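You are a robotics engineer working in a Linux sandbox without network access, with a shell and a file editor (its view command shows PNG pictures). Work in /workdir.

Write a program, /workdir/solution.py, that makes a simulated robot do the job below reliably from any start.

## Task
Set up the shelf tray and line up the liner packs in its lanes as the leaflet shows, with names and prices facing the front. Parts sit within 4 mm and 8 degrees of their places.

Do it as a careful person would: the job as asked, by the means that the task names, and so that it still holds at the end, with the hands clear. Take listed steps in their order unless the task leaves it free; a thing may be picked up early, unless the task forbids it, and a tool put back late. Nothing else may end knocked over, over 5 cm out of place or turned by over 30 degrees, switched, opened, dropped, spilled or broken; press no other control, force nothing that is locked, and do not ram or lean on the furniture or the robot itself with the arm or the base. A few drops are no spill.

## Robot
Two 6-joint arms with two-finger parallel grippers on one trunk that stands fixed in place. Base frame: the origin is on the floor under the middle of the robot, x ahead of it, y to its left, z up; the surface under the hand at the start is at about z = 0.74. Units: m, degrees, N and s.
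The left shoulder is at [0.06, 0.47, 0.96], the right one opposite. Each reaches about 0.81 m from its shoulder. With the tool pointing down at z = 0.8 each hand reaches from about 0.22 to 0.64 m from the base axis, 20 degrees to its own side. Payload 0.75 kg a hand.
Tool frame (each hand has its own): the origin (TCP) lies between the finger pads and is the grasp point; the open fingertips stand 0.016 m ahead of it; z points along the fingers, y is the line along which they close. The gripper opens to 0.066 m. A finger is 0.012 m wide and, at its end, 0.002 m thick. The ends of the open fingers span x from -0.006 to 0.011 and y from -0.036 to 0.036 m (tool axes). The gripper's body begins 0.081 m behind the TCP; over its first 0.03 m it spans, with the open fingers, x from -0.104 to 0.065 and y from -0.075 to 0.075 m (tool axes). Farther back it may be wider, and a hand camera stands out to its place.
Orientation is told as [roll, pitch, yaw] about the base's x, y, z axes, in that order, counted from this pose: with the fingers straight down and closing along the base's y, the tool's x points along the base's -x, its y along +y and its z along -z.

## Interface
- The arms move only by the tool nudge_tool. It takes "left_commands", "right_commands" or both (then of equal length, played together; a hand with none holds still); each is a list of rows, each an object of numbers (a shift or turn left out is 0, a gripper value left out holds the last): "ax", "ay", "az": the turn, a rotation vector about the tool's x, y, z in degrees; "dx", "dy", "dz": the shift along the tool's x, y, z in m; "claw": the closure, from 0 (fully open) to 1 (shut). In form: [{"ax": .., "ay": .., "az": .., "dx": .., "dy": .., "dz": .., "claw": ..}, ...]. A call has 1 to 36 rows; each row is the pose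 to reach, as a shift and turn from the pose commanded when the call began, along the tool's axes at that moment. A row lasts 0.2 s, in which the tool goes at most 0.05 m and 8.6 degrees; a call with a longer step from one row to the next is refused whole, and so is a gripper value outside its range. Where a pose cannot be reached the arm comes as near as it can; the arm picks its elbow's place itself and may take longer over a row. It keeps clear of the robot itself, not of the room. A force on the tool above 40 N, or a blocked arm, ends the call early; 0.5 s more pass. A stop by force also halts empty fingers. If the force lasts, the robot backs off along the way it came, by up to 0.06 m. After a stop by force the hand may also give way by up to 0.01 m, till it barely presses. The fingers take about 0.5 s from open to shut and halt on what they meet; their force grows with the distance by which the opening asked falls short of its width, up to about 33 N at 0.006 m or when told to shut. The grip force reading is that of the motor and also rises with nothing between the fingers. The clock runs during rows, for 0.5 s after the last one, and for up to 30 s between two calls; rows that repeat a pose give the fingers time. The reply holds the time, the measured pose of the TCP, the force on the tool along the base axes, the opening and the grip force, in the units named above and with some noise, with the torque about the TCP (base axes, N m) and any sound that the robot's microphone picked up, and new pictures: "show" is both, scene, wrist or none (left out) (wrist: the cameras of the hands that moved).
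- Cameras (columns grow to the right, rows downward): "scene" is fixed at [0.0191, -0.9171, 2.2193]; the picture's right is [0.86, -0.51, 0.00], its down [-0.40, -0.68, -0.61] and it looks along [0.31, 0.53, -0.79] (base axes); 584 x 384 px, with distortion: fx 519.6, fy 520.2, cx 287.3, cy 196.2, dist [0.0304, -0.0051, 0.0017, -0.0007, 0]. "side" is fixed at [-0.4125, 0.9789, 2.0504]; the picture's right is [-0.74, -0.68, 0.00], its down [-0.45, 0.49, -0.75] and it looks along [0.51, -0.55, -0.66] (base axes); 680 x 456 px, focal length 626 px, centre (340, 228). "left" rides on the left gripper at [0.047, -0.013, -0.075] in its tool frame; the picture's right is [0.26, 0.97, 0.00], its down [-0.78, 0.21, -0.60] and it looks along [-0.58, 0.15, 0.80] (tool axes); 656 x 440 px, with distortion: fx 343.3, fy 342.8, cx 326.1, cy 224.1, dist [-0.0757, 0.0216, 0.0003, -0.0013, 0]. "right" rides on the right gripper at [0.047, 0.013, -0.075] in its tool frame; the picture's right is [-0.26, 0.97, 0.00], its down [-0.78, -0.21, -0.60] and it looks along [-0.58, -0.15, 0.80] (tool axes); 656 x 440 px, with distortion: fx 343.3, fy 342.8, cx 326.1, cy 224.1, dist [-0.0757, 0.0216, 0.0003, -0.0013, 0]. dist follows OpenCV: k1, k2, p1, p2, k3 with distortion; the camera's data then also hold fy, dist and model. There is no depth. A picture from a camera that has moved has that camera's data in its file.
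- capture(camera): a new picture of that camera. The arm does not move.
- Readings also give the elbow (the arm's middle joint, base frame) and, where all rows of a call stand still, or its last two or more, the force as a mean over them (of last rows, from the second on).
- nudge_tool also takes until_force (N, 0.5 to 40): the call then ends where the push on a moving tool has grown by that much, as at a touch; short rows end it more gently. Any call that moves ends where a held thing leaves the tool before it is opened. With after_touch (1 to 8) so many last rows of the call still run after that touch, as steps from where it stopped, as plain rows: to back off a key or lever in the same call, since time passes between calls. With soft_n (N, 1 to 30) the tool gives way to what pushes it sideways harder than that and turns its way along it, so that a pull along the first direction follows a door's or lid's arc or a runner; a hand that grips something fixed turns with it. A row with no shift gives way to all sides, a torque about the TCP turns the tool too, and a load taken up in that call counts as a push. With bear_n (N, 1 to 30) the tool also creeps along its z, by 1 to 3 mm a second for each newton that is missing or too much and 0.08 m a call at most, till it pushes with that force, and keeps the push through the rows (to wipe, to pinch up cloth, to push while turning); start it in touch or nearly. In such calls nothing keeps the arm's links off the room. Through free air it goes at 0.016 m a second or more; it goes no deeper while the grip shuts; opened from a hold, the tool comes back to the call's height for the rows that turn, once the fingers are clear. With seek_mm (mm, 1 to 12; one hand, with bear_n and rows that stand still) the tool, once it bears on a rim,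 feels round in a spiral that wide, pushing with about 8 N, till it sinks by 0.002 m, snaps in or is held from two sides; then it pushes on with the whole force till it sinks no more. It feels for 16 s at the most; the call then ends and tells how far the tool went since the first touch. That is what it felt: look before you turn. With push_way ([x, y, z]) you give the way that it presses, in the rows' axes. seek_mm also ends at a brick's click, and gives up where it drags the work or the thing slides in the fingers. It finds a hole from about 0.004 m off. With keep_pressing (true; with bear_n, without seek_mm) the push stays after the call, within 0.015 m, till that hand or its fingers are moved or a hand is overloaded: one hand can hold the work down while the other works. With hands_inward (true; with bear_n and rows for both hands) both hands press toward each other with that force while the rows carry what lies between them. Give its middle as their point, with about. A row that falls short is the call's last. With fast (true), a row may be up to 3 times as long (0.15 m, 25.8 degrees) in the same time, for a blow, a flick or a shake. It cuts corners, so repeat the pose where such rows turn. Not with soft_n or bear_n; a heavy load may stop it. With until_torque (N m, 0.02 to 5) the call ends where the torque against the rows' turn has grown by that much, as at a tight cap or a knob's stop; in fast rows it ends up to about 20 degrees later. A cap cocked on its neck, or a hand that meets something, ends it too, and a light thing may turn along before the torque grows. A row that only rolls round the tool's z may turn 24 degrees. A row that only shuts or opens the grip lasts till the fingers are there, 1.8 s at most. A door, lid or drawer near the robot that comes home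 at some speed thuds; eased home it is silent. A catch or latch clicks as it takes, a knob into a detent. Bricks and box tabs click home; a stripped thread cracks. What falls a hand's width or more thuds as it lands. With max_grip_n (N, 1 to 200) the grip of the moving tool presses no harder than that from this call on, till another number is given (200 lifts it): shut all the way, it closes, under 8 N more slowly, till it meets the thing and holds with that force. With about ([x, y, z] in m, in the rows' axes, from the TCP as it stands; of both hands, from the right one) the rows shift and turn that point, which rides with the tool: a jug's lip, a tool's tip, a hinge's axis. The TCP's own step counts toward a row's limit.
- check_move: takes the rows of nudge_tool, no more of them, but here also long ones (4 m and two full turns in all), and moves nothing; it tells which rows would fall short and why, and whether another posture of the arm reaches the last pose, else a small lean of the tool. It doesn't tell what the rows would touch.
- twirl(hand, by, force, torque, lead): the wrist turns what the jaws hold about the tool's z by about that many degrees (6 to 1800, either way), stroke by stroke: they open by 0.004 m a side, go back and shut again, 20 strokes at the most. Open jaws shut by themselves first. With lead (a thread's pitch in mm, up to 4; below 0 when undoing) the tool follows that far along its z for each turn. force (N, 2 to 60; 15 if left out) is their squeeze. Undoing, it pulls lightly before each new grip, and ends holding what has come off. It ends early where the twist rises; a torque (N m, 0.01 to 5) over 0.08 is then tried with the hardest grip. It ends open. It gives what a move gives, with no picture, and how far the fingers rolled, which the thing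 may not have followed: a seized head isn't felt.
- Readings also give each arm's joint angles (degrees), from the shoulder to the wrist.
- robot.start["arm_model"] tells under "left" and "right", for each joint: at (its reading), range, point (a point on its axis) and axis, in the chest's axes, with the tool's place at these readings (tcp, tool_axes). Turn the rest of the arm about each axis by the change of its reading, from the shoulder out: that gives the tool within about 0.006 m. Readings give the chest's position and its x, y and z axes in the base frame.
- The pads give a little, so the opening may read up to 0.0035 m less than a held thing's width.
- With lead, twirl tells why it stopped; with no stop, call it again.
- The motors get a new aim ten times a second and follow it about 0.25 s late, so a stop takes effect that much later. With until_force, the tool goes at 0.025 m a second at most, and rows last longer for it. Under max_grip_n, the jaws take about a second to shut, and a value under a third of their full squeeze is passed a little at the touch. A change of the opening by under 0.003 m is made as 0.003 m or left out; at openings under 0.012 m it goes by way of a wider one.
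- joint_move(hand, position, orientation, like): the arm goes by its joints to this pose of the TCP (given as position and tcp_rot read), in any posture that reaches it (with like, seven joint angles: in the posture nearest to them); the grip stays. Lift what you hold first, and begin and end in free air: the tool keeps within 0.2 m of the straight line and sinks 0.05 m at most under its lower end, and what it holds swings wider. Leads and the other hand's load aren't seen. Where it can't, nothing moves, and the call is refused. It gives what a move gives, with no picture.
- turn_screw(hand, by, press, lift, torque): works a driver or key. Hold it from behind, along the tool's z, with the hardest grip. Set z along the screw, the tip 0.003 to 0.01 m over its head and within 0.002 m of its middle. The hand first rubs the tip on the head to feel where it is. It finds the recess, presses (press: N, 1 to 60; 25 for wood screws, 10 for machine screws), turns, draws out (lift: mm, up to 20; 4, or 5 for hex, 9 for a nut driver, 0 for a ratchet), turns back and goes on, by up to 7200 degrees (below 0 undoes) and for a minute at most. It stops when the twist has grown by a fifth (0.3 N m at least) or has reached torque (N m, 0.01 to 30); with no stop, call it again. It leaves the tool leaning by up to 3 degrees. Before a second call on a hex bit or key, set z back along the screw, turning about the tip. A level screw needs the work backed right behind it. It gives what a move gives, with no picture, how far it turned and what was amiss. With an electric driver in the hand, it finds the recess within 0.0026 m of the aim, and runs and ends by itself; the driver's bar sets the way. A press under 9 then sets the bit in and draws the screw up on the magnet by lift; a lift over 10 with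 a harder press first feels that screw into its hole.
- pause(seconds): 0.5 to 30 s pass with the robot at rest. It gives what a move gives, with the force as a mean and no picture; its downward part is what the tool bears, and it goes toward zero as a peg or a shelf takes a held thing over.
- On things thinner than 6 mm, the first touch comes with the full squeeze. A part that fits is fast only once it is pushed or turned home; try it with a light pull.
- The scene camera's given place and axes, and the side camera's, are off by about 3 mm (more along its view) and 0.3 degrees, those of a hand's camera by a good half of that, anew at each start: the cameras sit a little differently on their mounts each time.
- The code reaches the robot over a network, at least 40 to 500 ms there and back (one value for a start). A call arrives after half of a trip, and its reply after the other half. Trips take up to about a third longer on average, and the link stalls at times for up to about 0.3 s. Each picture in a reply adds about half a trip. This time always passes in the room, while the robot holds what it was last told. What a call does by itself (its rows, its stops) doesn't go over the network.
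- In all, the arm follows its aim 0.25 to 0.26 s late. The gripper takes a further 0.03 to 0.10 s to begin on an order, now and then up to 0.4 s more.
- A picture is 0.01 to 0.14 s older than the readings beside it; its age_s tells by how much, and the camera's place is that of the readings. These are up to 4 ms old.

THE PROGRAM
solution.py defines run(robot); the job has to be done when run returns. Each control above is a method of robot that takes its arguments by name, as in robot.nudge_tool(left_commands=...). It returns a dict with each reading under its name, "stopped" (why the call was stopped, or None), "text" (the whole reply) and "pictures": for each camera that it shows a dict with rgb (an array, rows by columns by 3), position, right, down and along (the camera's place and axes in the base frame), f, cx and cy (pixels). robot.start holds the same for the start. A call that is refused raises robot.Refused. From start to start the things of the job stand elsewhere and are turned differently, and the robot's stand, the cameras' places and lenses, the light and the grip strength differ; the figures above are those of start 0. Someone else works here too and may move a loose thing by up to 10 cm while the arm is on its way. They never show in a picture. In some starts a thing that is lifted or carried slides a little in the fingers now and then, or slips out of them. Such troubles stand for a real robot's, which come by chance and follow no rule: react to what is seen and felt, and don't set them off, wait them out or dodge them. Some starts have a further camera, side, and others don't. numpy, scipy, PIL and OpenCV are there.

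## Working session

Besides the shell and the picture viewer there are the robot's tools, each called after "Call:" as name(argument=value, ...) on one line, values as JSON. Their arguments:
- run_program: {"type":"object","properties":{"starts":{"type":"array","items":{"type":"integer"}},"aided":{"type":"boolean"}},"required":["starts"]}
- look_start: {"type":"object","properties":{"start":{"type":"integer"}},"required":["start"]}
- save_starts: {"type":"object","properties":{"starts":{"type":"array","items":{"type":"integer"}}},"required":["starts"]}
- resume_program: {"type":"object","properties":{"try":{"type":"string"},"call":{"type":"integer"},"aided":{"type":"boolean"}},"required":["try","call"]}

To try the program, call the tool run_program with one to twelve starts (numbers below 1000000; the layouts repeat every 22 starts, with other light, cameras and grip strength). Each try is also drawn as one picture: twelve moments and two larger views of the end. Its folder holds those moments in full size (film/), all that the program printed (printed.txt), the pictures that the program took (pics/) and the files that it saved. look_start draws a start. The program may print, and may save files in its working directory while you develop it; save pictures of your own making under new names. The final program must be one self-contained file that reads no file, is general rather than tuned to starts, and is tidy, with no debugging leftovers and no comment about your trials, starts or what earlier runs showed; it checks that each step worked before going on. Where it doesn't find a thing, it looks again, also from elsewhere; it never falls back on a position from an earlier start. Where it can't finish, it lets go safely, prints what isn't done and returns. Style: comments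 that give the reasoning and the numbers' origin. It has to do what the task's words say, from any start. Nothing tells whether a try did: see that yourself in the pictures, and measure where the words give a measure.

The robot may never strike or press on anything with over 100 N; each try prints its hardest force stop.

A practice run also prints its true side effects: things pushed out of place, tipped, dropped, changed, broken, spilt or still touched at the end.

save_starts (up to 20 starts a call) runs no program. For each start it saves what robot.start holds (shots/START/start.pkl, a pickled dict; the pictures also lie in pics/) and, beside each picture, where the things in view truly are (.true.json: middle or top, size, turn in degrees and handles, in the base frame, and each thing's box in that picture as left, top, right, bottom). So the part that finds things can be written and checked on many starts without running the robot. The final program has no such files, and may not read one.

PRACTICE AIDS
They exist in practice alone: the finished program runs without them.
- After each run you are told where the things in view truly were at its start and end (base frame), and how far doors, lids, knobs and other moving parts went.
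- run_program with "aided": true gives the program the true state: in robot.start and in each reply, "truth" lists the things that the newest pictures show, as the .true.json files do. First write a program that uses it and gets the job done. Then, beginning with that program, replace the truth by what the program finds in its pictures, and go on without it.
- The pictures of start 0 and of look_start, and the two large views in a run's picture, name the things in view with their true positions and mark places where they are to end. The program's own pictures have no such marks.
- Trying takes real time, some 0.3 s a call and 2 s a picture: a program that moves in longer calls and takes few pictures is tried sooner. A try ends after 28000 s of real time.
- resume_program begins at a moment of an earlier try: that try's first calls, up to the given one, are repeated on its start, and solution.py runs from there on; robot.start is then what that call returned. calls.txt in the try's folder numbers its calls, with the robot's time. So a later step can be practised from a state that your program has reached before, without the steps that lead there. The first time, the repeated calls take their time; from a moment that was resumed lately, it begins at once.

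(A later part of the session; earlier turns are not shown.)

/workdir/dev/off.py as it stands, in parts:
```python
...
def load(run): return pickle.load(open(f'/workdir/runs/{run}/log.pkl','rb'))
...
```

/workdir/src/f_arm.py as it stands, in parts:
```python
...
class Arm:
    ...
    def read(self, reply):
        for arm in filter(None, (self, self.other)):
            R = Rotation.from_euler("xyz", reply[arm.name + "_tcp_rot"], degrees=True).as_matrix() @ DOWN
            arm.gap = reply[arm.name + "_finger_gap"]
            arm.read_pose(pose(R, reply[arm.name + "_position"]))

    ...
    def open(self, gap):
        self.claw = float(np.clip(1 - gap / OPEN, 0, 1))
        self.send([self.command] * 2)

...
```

Call:
run_program(starts=[57,59,60,61,62,63,64,65,66,67,68,69], aided=true)

```text
start 57: the program ran to its end; ended at 2289 s after 914 calls; force stops 1, the hardest at 40 N; side effects: none; picture: runs/041_start57/film.png
truly, at the start (base frame, m): lane divider middle [0.588, -0.11, 0.769], turned -90.0 degrees; lane divider middle [0.588, -0.16, 0.769], turned -90.0 degrees; lane divider middle [0.588, -0.21, 0.769], turned -90.0 degrees; tall back plate middle [0.588, -0.264, 0.783], turned 0.0 degrees; low front fence middle [0.588, -0.32, 0.767], turned 0.0 degrees; plain liner pack middle [0.658, 0.425, 0.778], turned -86.0 degrees; plain liner pack middle [0.643, 0.215, 0.778], turned 58.0 degrees; plain liner pack middle [0.553, 0.32, 0.778], turned -90.0 degrees; plain liner pack middle [0.448, 0.32, 0.778], turned -93.0 degrees; price ticket middle [0.418, -0.26, 0.766], turned -90.0 degrees; rose liner pack middle [0.658, 0.32, 0.778], turned -96.0 degrees; rose liner pack middle [0.549, 0.443, 0.778], turned 172.0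 degrees; rose liner pack middle [0.553, 0.215, 0.778], turned -91.0 degrees; rose liner pack middle [0.448, 0.215, 0.778], turned -96.0 degrees; price ticket middle [0.418, -0.15, 0.766], turned -90.0 degrees; shelf tray middle [0.55, 0.05, 0.757], turned -90.0 degrees
truly, at the end (base frame, m): lane divider middle [0.558, 0.138, 0.775], turned -90.0 degrees; lane divider middle [0.559, 0.053, 0.78], turned -89.0 degrees; lane divider middle [0.558, -0.039, 0.775], turned -90.0 degrees; tall back plate middle [0.688, 0.049, 0.789], turned 90.0 degrees; low front fence middle [0.43, 0.05, 0.773], turned 90.0 degrees; plain liner pack middle [0.528, 0.094, 0.784], turned -90.0 degrees; plain liner pack middle [0.471, 0.093, 0.784], turned -90.0 degrees; plain liner pack middle [0.648, 0.093, 0.784], turned -89.0 degrees; plain liner pack middle [0.588, 0.092, 0.784], turned -90.0 degrees; price ticket middle [0.415, 0.095, 0.772], turned -90.0 degrees; rose liner pack middle [0.648, 0.005, 0.784], turned -91.0 degrees; rose liner pack middle [0.529, 0.006, 0.784], turned -91.0 degrees; rose liner pack middle [0.587, 0.004, 0.784], turned -90.0 degrees; rose liner pack middle [0.472, 0.006, 0.784], turned -90.0 degrees; price ticket middle [0.414, 0.007, 0.772], turned -91.0 degrees; security tag middle [0.248, -0.64, 0.75], turned -110.0 degrees
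[175] !! stopped: stopped in row 9 (right hand): the force on the tool passed its limit at 40 N (the readings are from after the
[419] FORGET plain pack[662,433,748,-85] 
All parts are in their places.
calls 914 time 2288.8 cpu 85

start 59: the program ran to its end; ended at 1721 s after 729 calls; force stops 0; side effects: none; picture: runs/041_start59/film.png
truly, at the start (base frame, m): lane divider middle [0.588, -0.11, 0.769], turned -90.0 degrees; lane divider middle [0.588, -0.16, 0.769], turned -90.0 degrees; lane divider middle [0.588, -0.21, 0.769], turned -90.0 degrees; tall back plate middle [0.588, -0.264, 0.783], turned 0.0 degrees; low front fence middle [0.588, -0.32, 0.767], turned 0.0 degrees; plain liner pack middle [0.658, 0.425, 0.778], turned -86.0 degrees; plain liner pack middle [0.658, 0.215, 0.778], turned -86.0 degrees; plain liner pack middle [0.553, 0.32, 0.778], turned -90.0 degrees; plain liner pack middle [0.448, 0.32, 0.778], turned -93.0 degrees; price ticket middle [0.418, -0.26, 0.766], turned -90.0 degrees; rose liner pack middle [0.658, 0.32, 0.778], turned -96.0 degrees; rose liner pack middle [0.553, 0.425, 0.778], turned -92.0 degrees; rose liner pack middle [0.572, 0.224, 0.778], turned 176.0 degrees; rose liner pack middle [0.448, 0.215, 0.778], turned -96.0 degrees; price ticket middle [0.418, -0.15, 0.766], turned -90.0 degrees; shelf tray middle [0.55, 0.05, 0.757], turned -90.0 degrees
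truly, at the end (base frame, m): lane divider middle [0.557, 0.052, 0.775], turned -91.0 degrees; lane divider middle [0.556, -0.036, 0.775], turned -91.0 degrees; lane divider middle [0.558, 0.14, 0.775], turned -90.0 degrees; tall back plate middle [0.686, 0.05, 0.789], turned 89.0 degrees; low front fence middle [0.429, 0.052, 0.773], turned 89.0 degrees; plain liner pack middle [0.527, 0.095, 0.784], turned -90.0 degrees; plain liner pack middle [0.469, 0.098, 0.784], turned -90.0 degrees; plain liner pack middle [0.645, 0.096, 0.784], turned -90.0 degrees; plain liner pack middle [0.587, 0.097, 0.784], turned -90.0 degrees; price ticket middle [0.413, 0.098, 0.772], turned -90.0 degrees; rose liner pack middle [0.468, 0.008, 0.784], turned -90.0 degrees; rose liner pack middle [0.585, 0.006, 0.784], turned -90.0 degrees; rose liner pack middle [0.526, 0.007, 0.784], turned -90.0 degrees; rose liner pack middle [0.645, 0.006, 0.784], turned -90.0 degrees; price ticket middle [0.412, 0.008, 0.772], turned -90.0 degrees; security tag middle [0.248, -0.64, 0.75], turned -110.0 degrees
All parts are in their places.
calls 729 time 1720.6 cpu 56

start 60: the program ran to its end; ended at 1837 s after 773 calls; force stops 0; side effects: none; picture: runs/041_start60/film.png
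truly, at the start (base frame, m): lane divider middle [0.588, -0.11, 0.769], turned -90.0 degrees; lane divider middle [0.588, -0.16, 0.769], turned -90.0 degrees; lane divider middle [0.588, -0.21, 0.769], turned -90.0 degrees; tall back plate middle [0.588, -0.264, 0.783], turned 0.0 degrees; low front fence middle [0.588, -0.32, 0.767], turned 0.0 degrees; plain liner pack middle [0.658, 0.425, 0.778], turned -86.0 degrees; plain liner pack middle [0.658, 0.215, 0.778], turned -86.0 degrees; plain liner pack middle [0.535, 0.329, 0.778], turned 11.0 degrees; plain liner pack middle [0.448, 0.32, 0.778], turned -93.0 degrees; price ticket middle [0.418, -0.26, 0.766], turned -90.0 degrees; rose liner pack middle [0.658, 0.32, 0.778], turned -96.0 degrees; rose liner pack middle [0.553, 0.425, 0.778], turned -92.0 degrees; rose liner pack middle [0.551, 0.241, 0.778], turned -7.0 degrees; rose liner pack middle [0.447, 0.226, 0.778], turned -104.0 degrees; price ticket middle [0.418, -0.15, 0.766], turned -90.0 degrees; shelf tray middle [0.55, 0.05, 0.757], turned -90.0 degrees
truly, at the end (base frame, m): lane divider middle [0.557, 0.052, 0.775], turned -90.0 degrees; lane divider middle [0.556, -0.037, 0.775], turned -90.0 degrees; lane divider middle [0.558, 0.139, 0.775], turned -90.0 degrees; tall back plate middle [0.686, 0.052, 0.789], turned 90.0 degrees; low front fence middle [0.429, 0.051, 0.773], turned 90.0 degrees; plain liner pack middle [0.529, 0.095, 0.784], turned -90.0 degrees; plain liner pack middle [0.469, 0.095, 0.784], turned -90.0 degrees; plain liner pack middle [0.586, 0.096, 0.784], turned -90.0 degrees; plain liner pack middle [0.647, 0.094, 0.784], turned -89.0 degrees; price ticket middle [0.413, 0.096, 0.772], turned -90.0 degrees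; rose liner pack middle [0.471, 0.008, 0.784], turned -90.0 degrees; rose liner pack middle [0.646, 0.007, 0.784], turned -90.0 degrees; rose liner pack middle [0.528, 0.007, 0.784], turned -90.0 degrees; rose liner pack middle [0.587, 0.006, 0.784], turned -90.0 degrees; price ticket middle [0.413, 0.007, 0.772], turned -90.0 degrees; security tag middle [0.248, -0.64, 0.75], turned -110.0 degrees
All parts are in their places.
calls 773 time 1836.7 cpu 76

start 61: the program ran to its end; ended at 2095 s after 826 calls; force stops 0; side effects: none; picture: runs/041_start61/film.png
truly, at the start (base frame, m): lane divider middle [0.588, -0.11, 0.769], turned -90.0 degrees; lane divider middle [0.588, -0.16, 0.769], turned -90.0 degrees; lane divider middle [0.588, -0.21, 0.769], turned -90.0 degrees; tall back plate middle [0.588, -0.263, 0.783], turned 0.0 degrees; low front fence middle [0.588, -0.32, 0.767], turned 0.0 degrees; plain liner pack middle [0.641, 0.413, 0.778], turned 152.0 degrees; plain liner pack middle [0.658, 0.215, 0.778], turned -86.0 degrees; plain liner pack middle [0.553, 0.32, 0.778], turned -90.0 degrees; plain liner pack middle [0.448, 0.32, 0.778], turned -93.0 degrees; price ticket middle [0.418, -0.26, 0.766], turned -90.0 degrees; rose liner pack middle [0.658, 0.32, 0.778], turned -96.0 degrees; rose liner pack middle [0.553, 0.425, 0.778], turned -92.0 degrees; rose liner pack middle [0.567, 0.221, 0.778], turned -20.0 degrees; rose liner pack middle [0.448, 0.215, 0.778], turned -96.0 degrees; price ticket middle [0.418, -0.15, 0.766], turned -90.0 degrees; shelf tray middle [0.55, 0.05, 0.757], turned -90.0 degrees
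truly, at the end (base frame, m): lane divider middle [0.559, 0.049, 0.775], turned -90.0 degrees; lane divider middle [0.56, -0.038, 0.775], turned -90.0 degrees; lane divider middle [0.56, 0.137, 0.775], turned -90.0 degrees; tall back plate middle [0.689, 0.049, 0.789], turned 90.0 degrees; low front fence middle [0.431, 0.049, 0.773], turned 90.0 degrees; plain liner pack middle [0.53, 0.093, 0.784], turned -90.0 degrees; plain liner pack middle [0.47, 0.092, 0.784], turned -89.0 degrees; plain liner pack middle [0.59, 0.093, 0.784], turned -90.0 degrees; plain liner pack middle [0.649, 0.092, 0.784], turned -90.0 degrees; price ticket middle [0.416, 0.093, 0.772], turned -90.0 degrees; rose liner pack middle [0.47, 0.005, 0.784], turned -90.0 degrees; rose liner pack middle [0.588, 0.003, 0.784], turned -90.0 degrees; rose liner pack middle [0.531, 0.004, 0.784], turned -90.0 degrees; rose liner pack middle [0.649, 0.004, 0.784], turned -90.0 degrees; price ticket middle [0.416, 0.006, 0.772], turned -90.0 degrees; security tag middle [0.248, -0.64, 0.75], turned -110.0 degrees
[112] !! stopped: stopped in row 6 (right hand): the held thing left the tool; the commanded pose is now the measured one
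[112] FORGET back plate[578,-256,817,1] held
[352] !! stopped: stopped in row 8 (left hand): the held thing left the tool; the commanded pose is now the measured one
[352] FORGET plain pack[629,422,771,152] held
[372] !! stopped: stopped in row 7 (left hand): the held thing left the tool; the commanded pose is now the measured one
[372] FORGET plain pack[617,423,831,152] held
[562] FORGET rose pack[421,308,748,1] 
All parts are in their places.
calls 826 time 2094.7 cpu 94

start 62: the program ran to its end; ended at 2174 s after 922 calls; force stops 0; side effects: none; picture: runs/041_start62/film.png
truly, at the start (base frame, m): lane divider middle [0.588, -0.16, 0.769], turned -90.0 degrees; lane divider middle [0.588, -0.21, 0.769], turned -90.0 degrees; lane divider middle [0.588, -0.26, 0.769], turned -90.0 degrees; tall back plate middle [0.588, -0.313, 0.783], turned 0.0 degrees; low front fence middle [0.588, -0.37, 0.767], turned 0.0 degrees; plain liner pack middle [0.652, 0.363, 0.778], turned -37.0 degrees; plain liner pack middle [0.658, 0.165, 0.778], turned -86.0 degrees; plain liner pack middle [0.553, 0.27, 0.778], turned -90.0 degrees; plain liner pack middle [0.448, 0.27, 0.778], turned -93.0 degrees; price ticket middle [0.418, -0.31, 0.766], turned -90.0 degrees; rose liner pack middle [0.674, 0.259, 0.778], turned 168.0 degrees; rose liner pack middle [0.553, 0.375, 0.778], turned -92.0 degrees; rose liner pack middle [0.553, 0.165, 0.778], turned -91.0 degrees; rose liner pack middle [0.448, 0.165, 0.778], turned -96.0 degrees; price ticket middle [0.418, -0.2, 0.766], turned -90.0 degrees; shelf tray middle [0.55, 0.0, 0.757], turned -90.0 degrees
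truly, at the end (base frame, m): lane divider middle [0.559, 0.09, 0.775], turned -89.0 degrees; lane divider middle [0.56, 0.002, 0.775], turned -89.0 degrees; lane divider middle [0.559, -0.086, 0.775], turned -90.0 degrees; tall back plate middle [0.689, 0.004, 0.789], turned 91.0 degrees; low front fence middle [0.431, 0.001, 0.773], turned -89.0 degrees; plain liner pack middle [0.59, 0.046, 0.784], turned -87.0 degrees; plain liner pack middle [0.47, 0.044, 0.784], turned -89.0 degrees; plain liner pack middle [0.647, 0.047, 0.784], turned -89.0 degrees; plain liner pack middle [0.531, 0.044, 0.784], turned -89.0 degrees; price ticket middle [0.415, 0.045, 0.772], turned -89.0 degrees; rose liner pack middle [0.471, -0.044, 0.784], turned -89.0 degrees; rose liner pack middle [0.589, -0.042, 0.784], turned -89.0 degrees; rose liner pack middle [0.53, -0.044, 0.784], turned -89.0 degrees; rose liner pack middle [0.647, -0.041, 0.784], turned -89.0 degrees; price ticket middle [0.416, -0.044, 0.772], turned -89.0 degrees; security tag middle [0.248, -0.69, 0.75], turned -110.0 degrees
[283] FORGET plain pack[454,265,748,-93] 
[445] !! stopped: stopped in row 5 (left hand): the held thing left the tool; the commanded pose is now the measured one
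[445] FORGET plain pack[668,160,768,-83] held
All parts are in their places.
calls 922 time 2174.3 cpu 115

start 63: the program ran to its end; ended at 2060 s after 886 calls; force stops 0; side effects: none; picture: runs/041_start63/film.png
truly, at the start (base frame, m): lane divider middle [0.588, -0.16, 0.769], turned -90.0 degrees; lane divider middle [0.588, -0.21, 0.769], turned -90.0 degrees; lane divider middle [0.588, -0.26, 0.769], turned -90.0 degrees; tall back plate middle [0.588, -0.313, 0.783], turned 0.0 degrees; low front fence middle [0.588, -0.37, 0.767], turned 0.0 degrees; plain liner pack middle [0.658, 0.375, 0.778], turned -86.0 degrees; plain liner pack middle [0.658, 0.165, 0.778], turned -86.0 degrees; plain liner pack middle [0.539, 0.26, 0.778], turned -140.0 degrees; plain liner pack middle [0.448, 0.27, 0.778], turned -93.0 degrees; price ticket middle [0.418, -0.31, 0.766], turned -90.0 degrees; rose liner pack middle [0.658, 0.27, 0.778], turned -96.0 degrees; rose liner pack middle [0.548, 0.392, 0.778], turned -64.0 degrees; rose liner pack middle [0.553, 0.165, 0.778], turned -91.0 degrees; rose liner pack middle [0.448, 0.165, 0.778], turned -96.0 degrees; price ticket middle [0.418, -0.2, 0.766], turned -90.0 degrees; shelf tray middle [0.55, 0.0, 0.757], turned -90.0 degrees
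truly, at the end (base frame, m): lane divider middle [0.562, 0.094, 0.775], turned -90.0 degrees; lane divider middle [0.562, 0.005, 0.775], turned -90.0 degrees; lane divider middle [0.562, -0.084, 0.775], turned -90.0 degrees; tall back plate middle [0.691, 0.005, 0.789], turned 90.0 degrees; low front fence middle [0.432, 0.003, 0.773], turned 90.0 degrees; plain liner pack middle [0.533, 0.047, 0.784], turned -89.0 degrees; plain liner pack middle [0.474, 0.048, 0.784], turned -89.0 degrees; plain liner pack middle [0.591, 0.048, 0.784], turned -90.0 degrees; plain liner pack middle [0.65, 0.047, 0.784], turned -89.0 degrees; price ticket middle [0.418, 0.048, 0.772], turned -90.0 degrees; rose liner pack middle [0.477, -0.042, 0.784], turned -89.0 degrees; rose liner pack middle [0.65, -0.039, 0.784], turned -90.0 degrees; rose liner pack middle [0.533, -0.04, 0.784], turned -90.0 degrees; rose liner pack middle [0.594, -0.04, 0.784], turned -89.0 degrees; price ticket middle [0.417, -0.04, 0.772], turned -90.0 degrees; security tag middle [0.248, -0.69, 0.75], turned -110.0 degrees
All parts are in their places.
calls 886 time 2060.4 cpu 74

start 64: the program ran to its end; ended at 1907 s after 790 calls; force stops 0; side effects: none; picture: runs/041_start64/film.png
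truly, at the start (base frame, m): lane divider middle [0.588, -0.11, 0.769], turned -90.0 degrees; lane divider middle [0.588, -0.16, 0.769], turned -90.0 degrees; lane divider middle [0.588, -0.21, 0.769], turned -90.0 degrees; tall back plate middle [0.588, -0.263, 0.783], turned 0.0 degrees; low front fence middle [0.588, -0.32, 0.767], turned 0.0 degrees; plain liner pack middle [0.658, 0.425, 0.778], turned -86.0 degrees; plain liner pack middle [0.658, 0.215, 0.778], turned -86.0 degrees; plain liner pack middle [0.553, 0.32, 0.778], turned -90.0 degrees; plain liner pack middle [0.448, 0.32, 0.778], turned -93.0 degrees; price ticket middle [0.418, -0.26, 0.766], turned -90.0 degrees; rose liner pack middle [0.658, 0.32, 0.778], turned -96.0 degrees; rose liner pack middle [0.553, 0.425, 0.778], turned -92.0 degrees; rose liner pack middle [0.553, 0.215, 0.778], turned -91.0 degrees; rose liner pack middle [0.448, 0.215, 0.778], turned -96.0 degrees; price ticket middle [0.418, -0.15, 0.766], turned -90.0 degrees
truly, at the end (base frame, m): lane divider middle [0.557, 0.139, 0.775], turned 90.0 degrees; lane divider middle [0.558, 0.051, 0.775], turned -90.0 degrees; lane divider middle [0.557, -0.037, 0.775], turned -90.0 degrees; tall back plate middle [0.687, 0.051, 0.789], turned 90.0 degrees; low front fence middle [0.43, 0.05, 0.773], turned 90.0 degrees; plain liner pack middle [0.529, 0.094, 0.784], turned -90.0 degrees; plain liner pack middle [0.469, 0.094, 0.784], turned -90.0 degrees; plain liner pack middle [0.645, 0.095, 0.784], turned -90.0 degrees; plain liner pack middle [0.587, 0.094, 0.784], turned -90.0 degrees; price ticket middle [0.414, 0.095, 0.772], turned -90.0 degrees; rose liner pack middle [0.471, 0.006, 0.784], turned -90.0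 degrees; rose liner pack middle [0.587, 0.005, 0.784], turned -90.0 degrees; rose liner pack middle [0.648, 0.005, 0.784], turned -90.0 degrees; rose liner pack middle [0.527, 0.007, 0.784], turned -90.0 degrees; price ticket middle [0.414, 0.007, 0.772], turned -90.0 degrees; security tag middle [0.248, -0.64, 0.75], turned -110.0 degrees
All parts are in their places.
calls 790 time 1906.6 cpu 81

start 65: the program ran to its end; ended at 2158 s after 819 calls; force stops 0; side effects: none; picture: runs/041_start65/film.png
truly, at the start (base frame, m): lane divider middle [0.588, -0.11, 0.769], turned -90.0 degrees; lane divider middle [0.588, -0.16, 0.769], turned -90.0 degrees; lane divider middle [0.588, -0.21, 0.769], turned -90.0 degrees; tall back plate middle [0.588, -0.264, 0.783], turned 0.0 degrees; low front fence middle [0.588, -0.32, 0.767], turned 0.0 degrees; plain liner pack middle [0.658, 0.425, 0.778], turned -86.0 degrees; plain liner pack middle [0.658, 0.215, 0.778], turned -86.0 degrees; plain liner pack middle [0.553, 0.32, 0.778], turned -90.0 degrees; plain liner pack middle [0.448, 0.32, 0.778], turned -93.0 degrees; price ticket middle [0.418, -0.26, 0.766], turned -90.0 degrees; rose liner pack middle [0.658, 0.32, 0.778], turned -96.0 degrees; rose liner pack middle [0.553, 0.425, 0.778], turned -92.0 degrees; rose liner pack middle [0.553, 0.215, 0.778], turned -91.0 degrees; rose liner pack middle [0.448, 0.215, 0.778], turned -96.0 degrees; price ticket middle [0.418, -0.15, 0.766], turned -90.0 degrees; security tag middle [0.248, -0.64, 0.75], turned -110.0 degrees
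truly, at the end (base frame, m): lane divider middle [0.558, 0.137, 0.775], turned -90.0 degrees; lane divider middle [0.557, 0.05, 0.775], turned -90.0 degrees; lane divider middle [0.557, -0.038, 0.775], turned -90.0 degrees; tall back plate middle [0.687, 0.049, 0.789], turned 90.0 degrees; low front fence middle [0.43, 0.049, 0.773], turned 90.0 degrees; plain liner pack middle [0.528, 0.092, 0.784], turned -90.0 degrees; plain liner pack middle [0.47, 0.093, 0.784], turned -90.0 degrees; plain liner pack middle [0.646, 0.095, 0.784], turned -90.0 degrees; plain liner pack middle [0.587, 0.093, 0.784], turned -90.0 degrees; price ticket middle [0.414, 0.094, 0.772], turned -90.0 degrees; rose liner pack middle [0.47, 0.006, 0.784], turned -90.0 degrees; rose liner pack middle [0.646, 0.006, 0.784], turned -90.0 degrees; rose liner pack middle [0.528, 0.005, 0.784], turned -90.0 degrees; rose liner pack middle [0.587, 0.005, 0.784], turned -90.0 degrees; price ticket middle [0.413, 0.006, 0.772], turned -90.0 degrees; security tag middle [0.248, -0.64, 0.75], turned -110.0 degrees
[386] FORGET plain pack[655,218,748,-86] 
All parts are in their places.
calls 819 time 2157.6 cpu 71

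start 66: the program ran to its end; ended at 1862 s after 794 calls; force stops 0; side effects: none; picture: runs/041_start66/film.png
truly, at the start (base frame, m): lane divider middle [0.588, -0.11, 0.769], turned -90.0 degrees; lane divider middle [0.588, -0.16, 0.769], turned -90.0 degrees; lane divider middle [0.588, -0.21, 0.769], turned -90.0 degrees; tall back plate middle [0.588, -0.264, 0.783], turned 0.0 degrees; low front fence middle [0.588, -0.32, 0.767], turned 0.0 degrees; plain liner pack middle [0.641, 0.423, 0.778], turned -109.0 degrees; plain liner pack middle [0.658, 0.215, 0.778], turned -86.0 degrees; plain liner pack middle [0.553, 0.32, 0.778], turned -90.0 degrees; plain liner pack middle [0.434, 0.328, 0.778], turned 33.0 degrees; price ticket middle [0.418, -0.26, 0.766], turned -90.0 degrees; rose liner pack middle [0.658, 0.32, 0.778], turned -96.0 degrees; rose liner pack middle [0.553, 0.425, 0.778], turned -92.0 degrees; rose liner pack middle [0.553, 0.215, 0.778], turned -91.0 degrees; rose liner pack middle [0.448, 0.215, 0.778], turned -96.0 degrees; price ticket middle [0.418, -0.15, 0.766], turned -90.0 degrees; shelf tray middle [0.55, 0.05, 0.757], turned -90.0 degrees
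truly, at the end (base frame, m): lane divider middle [0.56, 0.049, 0.775], turned -90.0 degrees; lane divider middle [0.56, 0.136, 0.775], turned -90.0 degrees; lane divider middle [0.559, -0.04, 0.775], turned -90.0 degrees; tall back plate middle [0.689, 0.047, 0.789], turned 90.0 degrees; low front fence middle [0.432, 0.049, 0.773], turned 90.0 degrees; plain liner pack middle [0.53, 0.093, 0.784], turned -89.0 degrees; plain liner pack middle [0.474, 0.092, 0.784], turned -90.0 degrees; plain liner pack middle [0.648, 0.092, 0.784], turned -90.0 degrees; plain liner pack middle [0.59, 0.092, 0.784], turned -90.0 degrees; price ticket middle [0.416, 0.093, 0.772], turned -90.0 degrees; rose liner pack middle [0.471, 0.007, 0.784], turned -90.0 degrees; rose liner pack middle [0.59, 0.003, 0.784], turned -90.0 degrees; rose liner pack middle [0.529, 0.004, 0.784], turned -90.0 degrees; rose liner pack middle [0.648, 0.002, 0.784], turned -90.0 degrees; price ticket middle [0.416, 0.005, 0.772], turned -90.0 degrees; security tag middle [0.248, -0.64, 0.75], turned -110.0 degrees
[321] FORGET plain pack[435,332,748,34] 
All parts are in their places.
calls 794 time 1862.3 cpu 72

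start 67: the program ran to its end; ended at 2031 s after 843 calls; force stops 0; side effects: none; picture: runs/041_start67/film.png
truly, at the start (base frame, m): lane divider middle [0.588, -0.16, 0.769], turned -90.0 degrees; lane divider middle [0.588, -0.21, 0.769], turned -90.0 degrees; lane divider middle [0.588, -0.26, 0.769], turned -90.0 degrees; tall back plate middle [0.588, -0.314, 0.783], turned 0.0 degrees; low front fence middle [0.588, -0.37, 0.767], turned 0.0 degrees; plain liner pack middle [0.656, 0.391, 0.778], turned 136.0 degrees; plain liner pack middle [0.658, 0.165, 0.778], turned -86.0 degrees; plain liner pack middle [0.561, 0.28, 0.778], turned 83.0 degrees; plain liner pack middle [0.448, 0.27, 0.778], turned -93.0 degrees; price ticket middle [0.418, -0.31, 0.766], turned -90.0 degrees; rose liner pack middle [0.658, 0.27, 0.778], turned -96.0 degrees; rose liner pack middle [0.569, 0.384, 0.778], turned 87.0 degrees; rose liner pack middle [0.553, 0.165, 0.778], turned -91.0 degrees; rose liner pack middle [0.448, 0.165, 0.778], turned -96.0 degrees; price ticket middle [0.418, -0.2, 0.766], turned -90.0 degrees; shelf tray middle [0.55, 0.0, 0.757], turned -90.0 degrees
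truly, at the end (base frame, m): lane divider middle [0.558, 0.089, 0.775], turned -90.0 degrees; lane divider middle [0.558, 0.001, 0.775], turned -90.0 degrees; lane divider middle [0.558, -0.087, 0.775], turned 90.0 degrees; tall back plate middle [0.69, 0.002, 0.789], turned 90.0 degrees; low front fence middle [0.43, 0.0, 0.773], turned 90.0 degrees; plain liner pack middle [0.528, 0.047, 0.784], turned -89.0 degrees; plain liner pack middle [0.47, 0.044, 0.784], turned -89.0 degrees; plain liner pack middle [0.587, 0.045, 0.784], turned -89.0 degrees; plain liner pack middle [0.645, 0.044, 0.784], turned -89.0 degrees; price ticket middle [0.414, 0.045, 0.772], turned -90.0 degrees; rose liner pack middle [0.47, -0.043, 0.784], turned -90.0 degrees; rose liner pack middle [0.53, -0.044, 0.784], turned -89.0 degrees; rose liner pack middle [0.588, -0.044, 0.784], turned -89.0 degrees; rose liner pack middle [0.648, -0.043, 0.784], turned -89.0 degrees; price ticket middle [0.415, -0.044, 0.772], turned -89.0 degrees; security tag middle [0.248, -0.69, 0.75], turned -110.0 degrees
[315] !! stopped: stopped in row 9 (left hand): the held thing left the tool; the commanded pose is now the measured one
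[315] FORGET plain pack[561,273,836,84] held
All parts are in their places.
calls 843 time 2031.0 cpu 89

start 68: the program ran to its end; ended at 2015 s after 843 calls; force stops 1, the hardest at 40 N; side effects: none; picture: runs/041_start68/film.png
truly, at the start (base frame, m): lane divider middle [0.588, -0.16, 0.769], turned -90.0 degrees; lane divider middle [0.588, -0.21, 0.769], turned -90.0 degrees; lane divider middle [0.588, -0.26, 0.769], turned -90.0 degrees; tall back plate middle [0.588, -0.314, 0.783], turned 0.0 degrees; low front fence middle [0.588, -0.37, 0.767], turned 0.0 degrees; plain liner pack middle [0.658, 0.375, 0.778], turned -86.0 degrees; plain liner pack middle [0.666, 0.16, 0.778], turned -168.0 degrees; plain liner pack middle [0.557, 0.26, 0.778], turned 127.0 degrees; plain liner pack middle [0.461, 0.273, 0.778], turned -119.0 degrees; price ticket middle [0.418, -0.31, 0.766], turned -90.0 degrees; rose liner pack middle [0.658, 0.27, 0.778], turned -96.0 degrees; rose liner pack middle [0.57, 0.392, 0.778], turned 134.0 degrees; rose liner pack middle [0.553, 0.165, 0.778], turned -91.0 degrees; rose liner pack middle [0.448, 0.165, 0.778], turned -96.0 degrees; price ticket middle [0.418, -0.2, 0.766], turned -90.0 degrees; shelf tray middle [0.55, 0.0, 0.757], turned -90.0 degrees
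truly, at the end (base frame, m): lane divider middle [0.558, 0.087, 0.775], turned -90.0 degrees; lane divider middle [0.557, -0.001, 0.775], turned -90.0 degrees; lane divider middle [0.557, -0.089, 0.775], turned -90.0 degrees; tall back plate middle [0.687, 0.0, 0.789], turned 90.0 degrees; low front fence middle [0.43, -0.002, 0.773], turned 90.0 degrees; plain liner pack middle [0.528, 0.041, 0.784], turned -89.0 degrees; plain liner pack middle [0.468, 0.042, 0.784], turned -89.0 degrees; plain liner pack middle [0.586, 0.042, 0.784], turned -89.0 degrees; plain liner pack middle [0.645, 0.042, 0.784], turned -89.0 degrees; price ticket middle [0.414, 0.043, 0.772], turned -90.0 degrees; rose liner pack middle [0.469, -0.045, 0.784], turned -89.0 degrees; rose liner pack middle [0.528, -0.046, 0.784], turned -90.0 degrees; rose liner pack middle [0.586, -0.045, 0.784], turned -89.0 degrees; rose liner pack middle [0.645, -0.045, 0.784], turned -90.0 degrees; price ticket middle [0.414, -0.046, 0.772], turned -90.0 degrees; security tag middle [0.248, -0.69, 0.75], turned -110.0 degrees
[95] !! stopped: stopped in row 4 (left hand): the force on the tool passed its limit at 40 N (the readings are from after the 
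[309] FORGET plain pack[559,263,748,128] 
All parts are in their places.
calls 843 time 2014.5 cpu 88

start 69: the program ran to its end; ended at 2023 s after 857 calls; force stops 0; side effects: none; picture: runs/041_start69/film.png
truly, at the start (base frame, m): lane divider middle [0.588, -0.16, 0.769], turned -90.0 degrees; lane divider middle [0.588, -0.21, 0.769], turned -90.0 degrees; lane divider middle [0.588, -0.26, 0.769], turned -90.0 degrees; tall back plate middle [0.588, -0.314, 0.783], turned 0.0 degrees; low front fence middle [0.588, -0.37, 0.767], turned 0.0 degrees; plain liner pack middle [0.658, 0.375, 0.778], turned -86.0 degrees; plain liner pack middle [0.658, 0.165, 0.778], turned -86.0 degrees; plain liner pack middle [0.553, 0.27, 0.778], turned -90.0 degrees; plain liner pack middle [0.448, 0.27, 0.778], turned -93.0 degrees; price ticket middle [0.418, -0.31, 0.766], turned -90.0 degrees; rose liner pack middle [0.658, 0.27, 0.778], turned -96.0 degrees; rose liner pack middle [0.553, 0.375, 0.778], turned -92.0 degrees; rose liner pack middle [0.552, 0.145, 0.778], turned 173.0 degrees; rose liner pack middle [0.448, 0.165, 0.778], turned -96.0 degrees; price ticket middle [0.418, -0.2, 0.766], turned -90.0 degrees; shelf tray middle [0.55, 0.0, 0.757], turned -90.0 degrees
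truly, at the end (base frame, m): lane divider middle [0.559, 0.091, 0.775], turned -90.0 degrees; lane divider middle [0.558, 0.002, 0.775], turned -90.0 degrees; lane divider middle [0.557, -0.086, 0.775], turned -90.0 degrees; tall back plate middle [0.688, 0.002, 0.789], turned 90.0 degrees; low front fence middle [0.43, 0.002, 0.773], turned 90.0 degrees; plain liner pack middle [0.531, 0.047, 0.784], turned -90.0 degrees; plain liner pack middle [0.469, 0.047, 0.784], turned -90.0 degrees; plain liner pack middle [0.648, 0.044, 0.784], turned -90.0 degrees; plain liner pack middle [0.588, 0.044, 0.784], turned -90.0 degrees; price ticket middle [0.415, 0.047, 0.772], turned -90.0 degrees; rose liner pack middle [0.47, -0.042, 0.784], turned -90.0 degrees; rose liner pack middle [0.587, -0.044, 0.784], turned -90.0 degrees; rose liner pack middle [0.529, -0.042, 0.784], turned -90.0 degrees; rose liner pack middle [0.645, -0.043, 0.784], turned -90.0 degrees; price ticket middle [0.414, -0.041, 0.772], turned -90.0 degrees; security tag middle [0.248, -0.69, 0.75], turned -110.0 degrees
[564] !! stopped: stopped in row 9 (left hand): the held thing left the tool; the commanded pose is now the measured one
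[564] FORGET rose pack[582,105,865,-94] held
All parts are in their places.
calls 857 time 2022.6 cpu 76
```

```bash
cd /workdir && python3 - <<'EOF'
exec(open('/workdir/dev/off.py').read())
log=load('041_start57'); last=None
for k,(n,kw,r) in enumerate(log):
    for t in r.get('truth',[]):
        if 'divider' in t['name'] and abs(t['centre'][1]-0.05)<0.02:
            s=(tuple(np.round(np.array(t['centre'])*1000)),t['yaw'],t.get('tilt'))
            if s!=last: print(k,n,s)
            last=s
EOF
grep -n -E "divider" runs/041_start57/say.txt | cut -c1-200 | head -60
```

```text
169 nudge_tool ((np.float64(439.0), np.float64(49.0), np.float64(858.0)), -90.0, 0)
170 nudge_tool ((np.float64(437.0), np.float64(49.0), np.float64(808.0)), -90.0, 0)
171 nudge_tool ((np.float64(437.0), np.float64(49.0), np.float64(809.0)), -90.0, 0)
172 nudge_tool ((np.float64(438.0), np.float64(50.0), np.float64(810.0)), -90.0, 0)
174 nudge_tool ((np.float64(440.0), np.float64(49.0), np.float64(793.0)), -90.0, 0)
175 nudge_tool ((np.float64(440.0), np.float64(50.0), np.float64(775.0)), -90.0, 1)
177 nudge_tool ((np.float64(440.0), np.float64(48.0), np.float64(775.0)), -90.0, 4)
178 nudge_tool ((np.float64(440.0), np.float64(49.0), np.float64(775.0)), -90.0, 0)
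199 nudge_tool ((np.float64(440.0), np.float64(50.0), np.float64(776.0)), -90.0, 0)
200 nudge_tool ((np.float64(439.0), np.float64(51.0), np.float64(793.0)), -90.0, 0)
201 nudge_tool ((np.float64(438.0), np.float64(51.0), np.float64(853.0)), -90.0, 1)
234 nudge_tool ((np.float64(438.0), np.float64(49.0), np.float64(861.0)), -90.0, 0)
235 nudge_tool ((np.float64(439.0), np.float64(49.0), np.float64(806.0)), -89.0, 0)
236 nudge_tool ((np.float64(439.0), np.float64(49.0), np.float64(807.0)), -90.0, 0)
237 nudge_tool ((np.float64(440.0), np.float64(49.0), np.float64(808.0)), -90.0, 0)
239 nudge_tool ((np.float64(441.0), np.float64(50.0), np.float64(794.0)), -90.0, 0)
240 nudge_tool ((np.float64(439.0), np.float64(50.0), np.float64(790.0)), -90.0, 1)
241 nudge_tool ((np.float64(439.0), np.float64(49.0), np.float64(792.0)), -90.0, 0)
242 nudge_tool ((np.float64(439.0), np.float64(50.0), np.float64(793.0)), -90.0, 0)
243 nudge_tool ((np.float64(440.0), np.float64(53.0), np.float64(780.0)), -91.0, 3)
245 nudge_tool ((np.float64(438.0), np.float64(52.0), np.float64(794.0)), -89.0, 2)
246 nudge_tool ((np.float64(439.0), np.float64(49.0), np.float64(793.0)), -89.0, 2)
247 nudge_tool ((np.float64(438.0), np.float64(51.0), np.float64(793.0)), -89.0, 2)
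249 nudge_tool ((np.float64(438.0), np.float64(50.0), np.float64(793.0)), -89.0, 2)
251 nudge_tool ((np.float64(441.0), np.float64(52.0), np.float64(781.0)), -88.0, 3)
760 nudge_tool ((np.float64(443.0), np.float64(52.0), np.float64(781.0)), -88.0, 3)
761 nudge_tool ((np.float64(475.0), np.float64(51.0), np.float64(781.0)), -89.0, 3)
762 nudge_tool ((np.float64(494.0), np.float64(49.0), np.float64(781.0)), -89.0, 3)
763 capture ((np.float64(495.0), np.float64(49.0), np.float64(781.0)), -89.0, 3)
764 nudge_tool ((np.float64(513.0), np.float64(50.0), np.float64(781.0)), -89.0, 3)
765 nudge_tool ((np.float64(530.0), np.float64(51.0), np.float64(780.0)), -89.0, 2)
767 nudge_tool ((np.float64(546.0), np.float64(52.0), np.float64(780.0)), -89.0, 2)
769 nudge_tool ((np.float64(559.0), np.float64(53.0), np.float64(780.0)), -89.0, 2)
34:[157] grasp R divider[592,-104,748,0] tip [-36.8   0.   22. ] tilt 36 lean -0 cam 0.6
37:[186]   released divider[442,55,754,1] true-est [-2.1 -6.3  0.5] yaw -90.0 tilt 0
38:[186] grasp L divider[442,55,754,1] tip [ 0.  0. 22.] tilt 6 lean -0 cam 0.1
40:[217]   released divider[440,143,754,1] true-est [-2.4 -6.1  0.4] yaw -90.0 tilt 0
41:[217] DONE divider [-0.5  0.3 -0.7 -1.1 -0.1  0.1] TRUE [-1.  -0.4  0.5] yaw -90.0 tilt 0 t 608.8
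42:[217] grasp R divider[592,-155,748,0] tip [-36.8   0.   22. ] tilt 36 lean -0 cam 0.6
44:[256]   released divider[442,54,754,0] true-est [-1.3 -1.7  6.5] yaw -88.0 tilt 3
45:[256] DONE divider [ 0.2 -2.1 -1.2  0.7 -0.2 -0.3] TRUE [2.  3.  6.5] yaw -88.0 tilt 3 t 711.5
46:[256] grasp R divider[593,-205,748,1] tip [ 0.  0. 22.] tilt 24 lean -0 cam 0.4
48:[291]   released divider[443,-35,754,1] true-est [-3.1 -4.1  0.3] yaw -90.0 tilt 5
49:[291] DONE divider [ 0.4 -3.1 -0.8  3.4 -0.1  0.3] TRUE [ 1.  -1.6  0.5] yaw -90.0 tilt 5 t 796.5
111:[749] INSPECT divider True [-0.5  0.3 -0.7 -1.1 -0.1  0.1] TRUE [-1.  -1.4  0.5] yaw -90.0 tilt 0
112:[749] INSPECT divider True [ 0.2 -2.1 -1.2  0.7 -0.2 -0.3] TRUE [2.  2.  6.5] yaw -88.0 tilt 3
113:[749] INSPECT divider True [ 0.4 -3.1 -0.8  3.4 -0.1  0.3] TRUE [ 1.  -1.6  0.5] yaw -90.0 tilt 5
168:[913] INSPECT divider True [-0.5  0.3 -0.7 -1.1 -0.1  0.1] TRUE [-1.  -0.4  0.5] yaw -90.0 tilt 0
169:[913] INSPECT divider True [ 0.2 -2.1 -1.2  0.7 -0.2 -0.3] TRUE [0.  3.  5.5] yaw -89.0 tilt 2
170:[913] INSPECT divider True [ 0.4 -3.1 -0.8  3.4 -0.1  0.3] TRUE [-1.  -0.6  0.5] yaw -90.0 tilt 5
```

```bash
cd /workdir && cat dev/t80.py; python3 dev/t80.py 041_start57 234 257 divider 2>&1 | cut -c1-200; cat dev/pics.py; sed -n 47,141p dev/harness.py
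```

```text
exec(open('/workdir/dev/off.py').read())
run=sys.argv[1];a,b=map(int,sys.argv[2:4])
job,r=calibrated(run);log=load(run);M=meas(run)
tray=[m for m in M if m['call']<=a][-1]['tray']
for k in range(a,b):
    n,kw,rep=log[k]
    if n=='capture':
        print(k,'capture',kw['camera'],[(t['name'][:5],(np.array(t['centre'])*1000).round().astype(int).tolist(),t['yaw'],t['tilt']) for t in rep['truth'] if sys.argv[4] in t['name'] or 'tray' in t['name']][:6]); continue
    h='left' if 'left_commands' in kw or kw.get('hand')=='left' else 'right'
    arm=job.arms[h=='right'];arm.read(rep)
    print(k,n[:5],h[0],len(kw.get(h+'_commands',[])),'tip',apply(inv(tray)@arm.tool.T,TIP)/MM,'gap %.1f'%(arm.gap/MM),'F',rep[h+'_force'],rep['stopped'] or '')
234 nudge r 14 tip [-29.5  -0.5 113.8] gap 2.0 F [-6.0, -17.4, -3.3] 
235 nudge r 8 tip [-28.9  -1.1  59.5] gap 2.0 F [-3.4, -8.6, -3.7] 
236 nudge l 2 tip [-127.5  455.3  269.3] gap 66.0 F [2.7, 1.9, 2.4] 
237 nudge l 33 tip [107.5  86.3 169.4] gap 66.0 F [-10.2, 3.4, -4.2] 
238 capture left [('lane ', [438, 137, 775], -90.0, 0), ('lane ', [440, 49, 808], -90.0, 0), ('lane ', [588, -210, 769], -90.0, 0), ('shelf', [431, 49, 757], -90.0, 0)]
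239 nudge r 6 tip [-27.1   0.7  46.6] gap 2.0 F [-8.8, -19.7, -0.4] 
240 nudge r 5 tip [-28.4   0.3  43.5] gap 2.0 F [-3.0, -8.5, -2.8] 
241 nudge r 5 tip [-28.5  -0.2  44.8] gap 2.0 F [2.6, 5.9, -1.8] 
242 nudge r 5 tip [-28.4   0.3  46.7] gap 2.0 F [-5.2, -12.2, -2.2] 
243 nudge r 11 tip [-27.4   4.9  31.4] gap 2.0 F [-4.9, -8.0, 2.1] 
244 capture left [('lane ', [438, 137, 775], -90.0, 0), ('lane ', [440, 53, 780], -91.0, 3), ('lane ', [588, -210, 769], -90.0, 0), ('shelf', [431, 49, 757], -90.0, 0)]
245 nudge r 6 tip [-29.6   2.4  48. ] gap 2.0 F [10.2, 23.6, -4.4] 
246 nudge r 5 tip [-28.4  -0.4  46.2] gap 2.0 F [4.4, 8.0, -2.9] 
247 nudge r 5 tip [-30.    0.9  46.4] gap 2.0 F [6.4, 16.3, -2.2] 
248 nudge r 5 tip [-29.9   0.9  46.5] gap 2.0 F [0.4, -0.1, -1.8] 
249 nudge r 5 tip [-29.8   0.6  46.7] gap 2.0 F [-4.9, -11.6, -3.6] 
250 nudge r 5 tip [-30.1  -0.   47. ] gap 2.0 F [-5.1, -11.5, -1.3] 
251 nudge r 11 tip [-26.5   1.4  31.8] gap 2.0 F [-6.5, -17.1, 1.8] 
252 capture left [('lane ', [438, 137, 775], -90.0, 0), ('lane ', [441, 52, 781], -88.0, 3), ('lane ', [588, -210, 769], -90.0, 0), ('shelf', [431, 49, 757], -90.0, 0)]
253 nudge r 2 tip [-26.6   1.6  31.8] gap 13.2 F [4.6, 12.6, -0.2] 
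254 nudge r 9 tip [-25.8   2.3  59.2] gap 13.2 F [6.3, 15.0, -2.2] 
255 nudge r 9 tip [-25.8   2.4 122.4] gap 13.2 F [11.0, 22.7, 1.3] 
256 capture left [('lane ', [438, 137, 775], -90.0, 0), ('lane ', [441, 52, 781], -88.0, 3), ('lane ', [588, -210, 769], -90.0, 0), ('shelf', [431, 49, 757], -90.0, 0)]
# pics.py RUN cols scale calls... -> v/a.png
import sys,pickle,cv2,numpy as np
sys.path.insert(0,'/workdir'); from mont import mont
log=pickle.load(open(f'/workdir/runs/{sys.argv[1]}/log.pkl','rb')); ims=[];L=[]
for k in map(int,sys.argv[4:]):
    for n,p in log[k][2]['pictures'].items():
        im=cv2.imdecode(p['rgb'],1)[...,::-1]; ims.append((255*(im/255.)**0.75).astype('uint8')); L.append(f'{k} {n}')
mont(ims,'/workdir/v/a.png',int(sys.argv[2]),float(sys.argv[3]),L)
def spy(cls,name,after=None,before=None):
    f=getattr(cls,name)
    def g(self,*a,**k):
        if before: before(self,*a,**k)
        r=f(self,*a,**k)
        if after: after(r,self,*a,**k)
        return r
    setattr(cls,name,g)
def truth_of(part):
    c=apply(part.world(),part.height/2*Z); T=[t for t in DEV['robot'].last.get('truth',[]) if part.kind.split()[-1] in t['name']]
    if not T: return ''
    t=min(T,key=lambda t:np.linalg.norm(t['centre']-c)); return f"true-est {(t['centre']-c)/MM} yaw {t['yaw']} tilt {t['tilt']}"
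def fit_done(r,self,view,things,scene,frame,prior,least=.6):
    what=things[0].kind if isinstance(things[0],Part) else 'tray' if len(things)==1 else 'fingers'
    say(f'    fit {what} {"ok" if self.good else "BAD"} {self.share:.2f} n={self.count} moved',mmdeg(self.moved),'sd',mmdeg(np.sqrt(np.diag(self.covariance)))) if DEV.get('fits') or (not self.good and DEV.get('bad')) else None
    if DEV['draw'] and ncall()>=DEV['quiet']: DEV['draw'](view,self,what)
spy(Fit,'__init__',fit_done)
spy(Job,'locate_tray',lambda r,s: say('tray at',s.tray.T[:2,3]/MM,yaw_of(s.tray.T)))
spy(Job,'calibrate',lambda r,s,a: say('calibrated',a.name,a.errors[:6],a.errors[6:9]/MM,'mount',mmdeg(difference(camera_mount(a.side),a.mount))))
spy(Job,'survey',lambda r,s,*a,**k: say('survey ->',len(s.parts),'missing',s.missing()))
spy(Job,'drag_tray',lambda r,s,goal,*a,**k: say('tray off goal by',mmdeg(difference(goal,s.tray.T))))
spy(Job,'measure',lambda r,s,v,arm,p: say('   measure',arm.name[0],r,brief(p),'held' if p.parent in[a.tool for a in s.arms] else '',truth_of(p)) if DEV.get('more') or not r else None)
def grip_text(G): return f'tip {apply(G,TIP)/MM} tilt {np.degrees(np.arctan2(G[0,2],-G[2,2])):.0f} lean {np.degrees(np.arcsin(G[2,1])):.0f} cam {G[2,0]:.1f}'
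spy(Job,'grasp',before=lambda s,arm,p,G: say('grasp',brief(arm),brief(p),grip_text(G)),after=lambda r,s,arm,p,G: say('  picked',r,'gap',round(arm.gap/MM,1)) if DEV.get('more') or not r else None)
spy(Job,'put',before=lambda s,arm,p,g: say(' put at',(inv(s.tray.T)@g)[:3,3]/MM,grip_text(inv(p.T))))
spy(Job,'release',lambda r,s,arm,p,T: say('  released',brief(p),truth_of(p) if p in s.parts else 'LOST'))
def fill_done(r,s,pl):
    if ncall()>DEV.get('fill0',0): say('DONE',pl.kind,mmdeg(pl.offset(pl.part)),truth_rel(pl),'t',DEV['robot'].last['time'])
spy(Job,'fill',fill_done,lambda s,pl: DEV.update(fill0=ncall()))
spy(Arm,'line',lambda r,s,T,*a,**k: say('      line',s.name[0],'z %.0f'%((apply(T,TIP)[2]-MAT_TOP)/MM),'miss',s.miss(T,TIP)/MM,rotvec(s.tool.T[:3,:3]@T[:3,:3].T)/DEG,'F',DEV['robot'].last[s.name+'_force']) if DEV.get('lines') else None)
def dev_run(robot,main,replay=None,n=0,**opts):
    DEV.update(opts); DEV['robot']=r=Logged(robot,replay,n); DEV['quiet']=opts.get('quiet',n); t0=time.process_time()
    try: main(r)
    except EndOfLog: print('end of log')
    except Exception: traceback.print_exc(file=__import__('sys').stdout)
    finally:
        print('calls',ncall(),'time',r.last['time'],'cpu',round(time.process_time()-t0))
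        if robot: pickle.dump(r.log,open('log.pkl','wb')); pickle.dump(DEV.get('meas',[]),open('meas.pkl','wb'))
def save_cal(job): pickle.dump([(a.errors,a.doubt,a.mount) for a in job.arms]+[job.home],open('cal.pkl','wb'))
def save_fit(view,fit,what):
    im=(255*(np.clip(view.rgb[...,::-1],0,255)/255.)**0.7).astype('uint8').copy(); o=fit.outline
    T=fit.frame.T; fit.frame.T=fit.start@step(fit.moved)
    if len(o.thing):
        m=o.misfit() if hasattr(o,'edge') and len(o.edge)==len(o.thing) else None
        for i,p in enumerate(view.project(o.points())):
            c=(0,255,255) if m is None else ((0,255,0) if abs(m[i])<1.2 and o.clarity[i]>0.3 else (0,0,255))
            cv2.circle(im,tuple(np.round(p*16).astype(int)),14,c,-1,cv2.LINE_AA,4)
    fit.frame.T=T; cv2.putText(im,f'{what} {fit.share:.2f} {fit.count}',(5,40),0,.7,(0,255,255),2)
    DEV['nfit']=DEV.get('nfit',0)+1; os.makedirs('fits',exist_ok=True); cv2.imwrite(f'fits/{ncall():04d}_{DEV["nfit"]:03d}_{what.replace(" ","")}.jpg',im)
ARM_STATE='errors doubt mount bias drag claw command command_known q gap'.split()
def checkpoint(job):
    if any(a.held for a in job.arms): return
    d=dict(arms=[{k:getattr(a,k) for k in ARM_STATE} for a in job.arms],tray=job.tray.T,mat=job.mat.world(),home=job.home,
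           parts=[(p.kind,p.world(),p.parent is job.tray,p.shape is SHAPES[p.kind,True]) for p in job.parts],
           places=[job.parts.index(p.part) if p.part else None for p in job.places])
    os.makedirs('states',exist_ok=True); pickle.dump(d,open(f'states/{ncall()}.pkl','wb'))
def restore(r,run,n):
    """The job as it stood after call n of a try."""
    job=Job(r); d=pickle.load(open(f'/workdir/runs/{run}/states/{n}.pkl','rb'))
    r.log=pickle.load(open(f'/workdir/runs/{run}/log.pkl','rb'))[:n+1]
    for a,s in zip(job.arms,d['arms']): a.__dict__.update(s); a.tool.T=a.pose_at(a.q)
    job.tray.T,job.home=d['tray'],d['home']; job.mat.put(d['mat']); job.searched=True
    for kind,T,inside,standing in d['parts']:
        p=Part(kind,T,standing); p.put(T,job.tray if inside else None); job.parts.append(p)
    for p,k in zip(job.places,d['places']): p.part=None if k is None else job.parts[k]
    return job
spy(Job,'prepare',lambda r,s: save_cal(s))
def inspected(r,s,places):
    for pl in places:
        if pl.part: say('INSPECT',pl.kind,pl.filled(),mmdeg(pl.offset(pl.part)),truth_rel(pl))
spy(Job,'inspect',inspected)
spy(Job,'free_hands',before=lambda s: say('FREE HANDS after '+repr(__import__('sys').exc_info()[1])))
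spy(Job,'forget',before=lambda s,p: say('FORGET',brief(p),'held' if p in[a.held for a in s.arms] else ''))
def truth_rel(pl):
    # the true offset of the nearest thing of that kind from the place, in the tray's frame, from the newest pictures
    seen={};tray=None
    for n,kw,r in DEV['robot'].log[::-1]:
        if not r.get('pictures') or not r.get('truth'): continue
        tray=tray or next((t for t in r['truth'] if 'tray' in t['name']),None)
        if not tray: continue
        T=flat(*tray['centre'][:2],MAT_TOP,tray['yaw']+90)@pl.T; c=apply(T,KINDS[pl.kind][2]*MM/2*Z)
        for t in r['truth']:
            if pl.kind.split()[-1] in t['name'] and np.linalg.norm(t['centre']-c)<.02: return f"TRUE {(T[:3,:3].T@(t['centre']-c))/MM} yaw {t['yaw']} tilt {t['tilt']}"
    return ''
for _n in ('fill','pull_tray','push_tray','prepare','inspect'): spy(Job,_n,lambda r,s,*a: checkpoint(s))
def snapshot(job):
    tag=lambda p: 'tray' if p.parent is job.tray else None if p.parent is None else [a.tool for a in job.arms].index(p.parent)
    return dict(arms=[{k:getattr(a,k) for k in ('errors','mount','q','gap')} for a in job.arms],tray=job.tray.T,mat=job.mat.world(),home=job.home,
                parts=[(p.kind,p.T,tag(p),p.shape is SHAPES[p.kind,True]) for p in job.parts],places=[job.parts.index(p.part) if p.part in job.parts else None for p in job.places])
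def m0(s,v,arm,p=None): DEV.setdefault('meas',[]).append(dict(call=ncall(),arm=s.arms.index(arm),part=s.parts.index(p) if p in s.parts else None,before=snapshot(s),by=__import__('sys')._getframe(2).f_code.co_name))
def m1(r,s,v,arm,p=None): DEV['meas'][-1].update(ok=bool(r),tray=s.tray.T,T=p.world() if p else None)
spy(Job,'measure',m1,m0); spy(Job,'see_tray',m1,m0)

spy(Job,'push',before=lambda s,pl,arm,G: say('push',arm.name,mmdeg(pl.offset(pl.part)),grip_text(G)))
for _n in ('slide','coax'): spy(Job,_n,before=lambda s,p,g,arm,G,_n=_n: say(_n,arm.name,grip_text(G),[mmdeg(pl.offset(p)) for pl in s.places if pl.part is p]))
```

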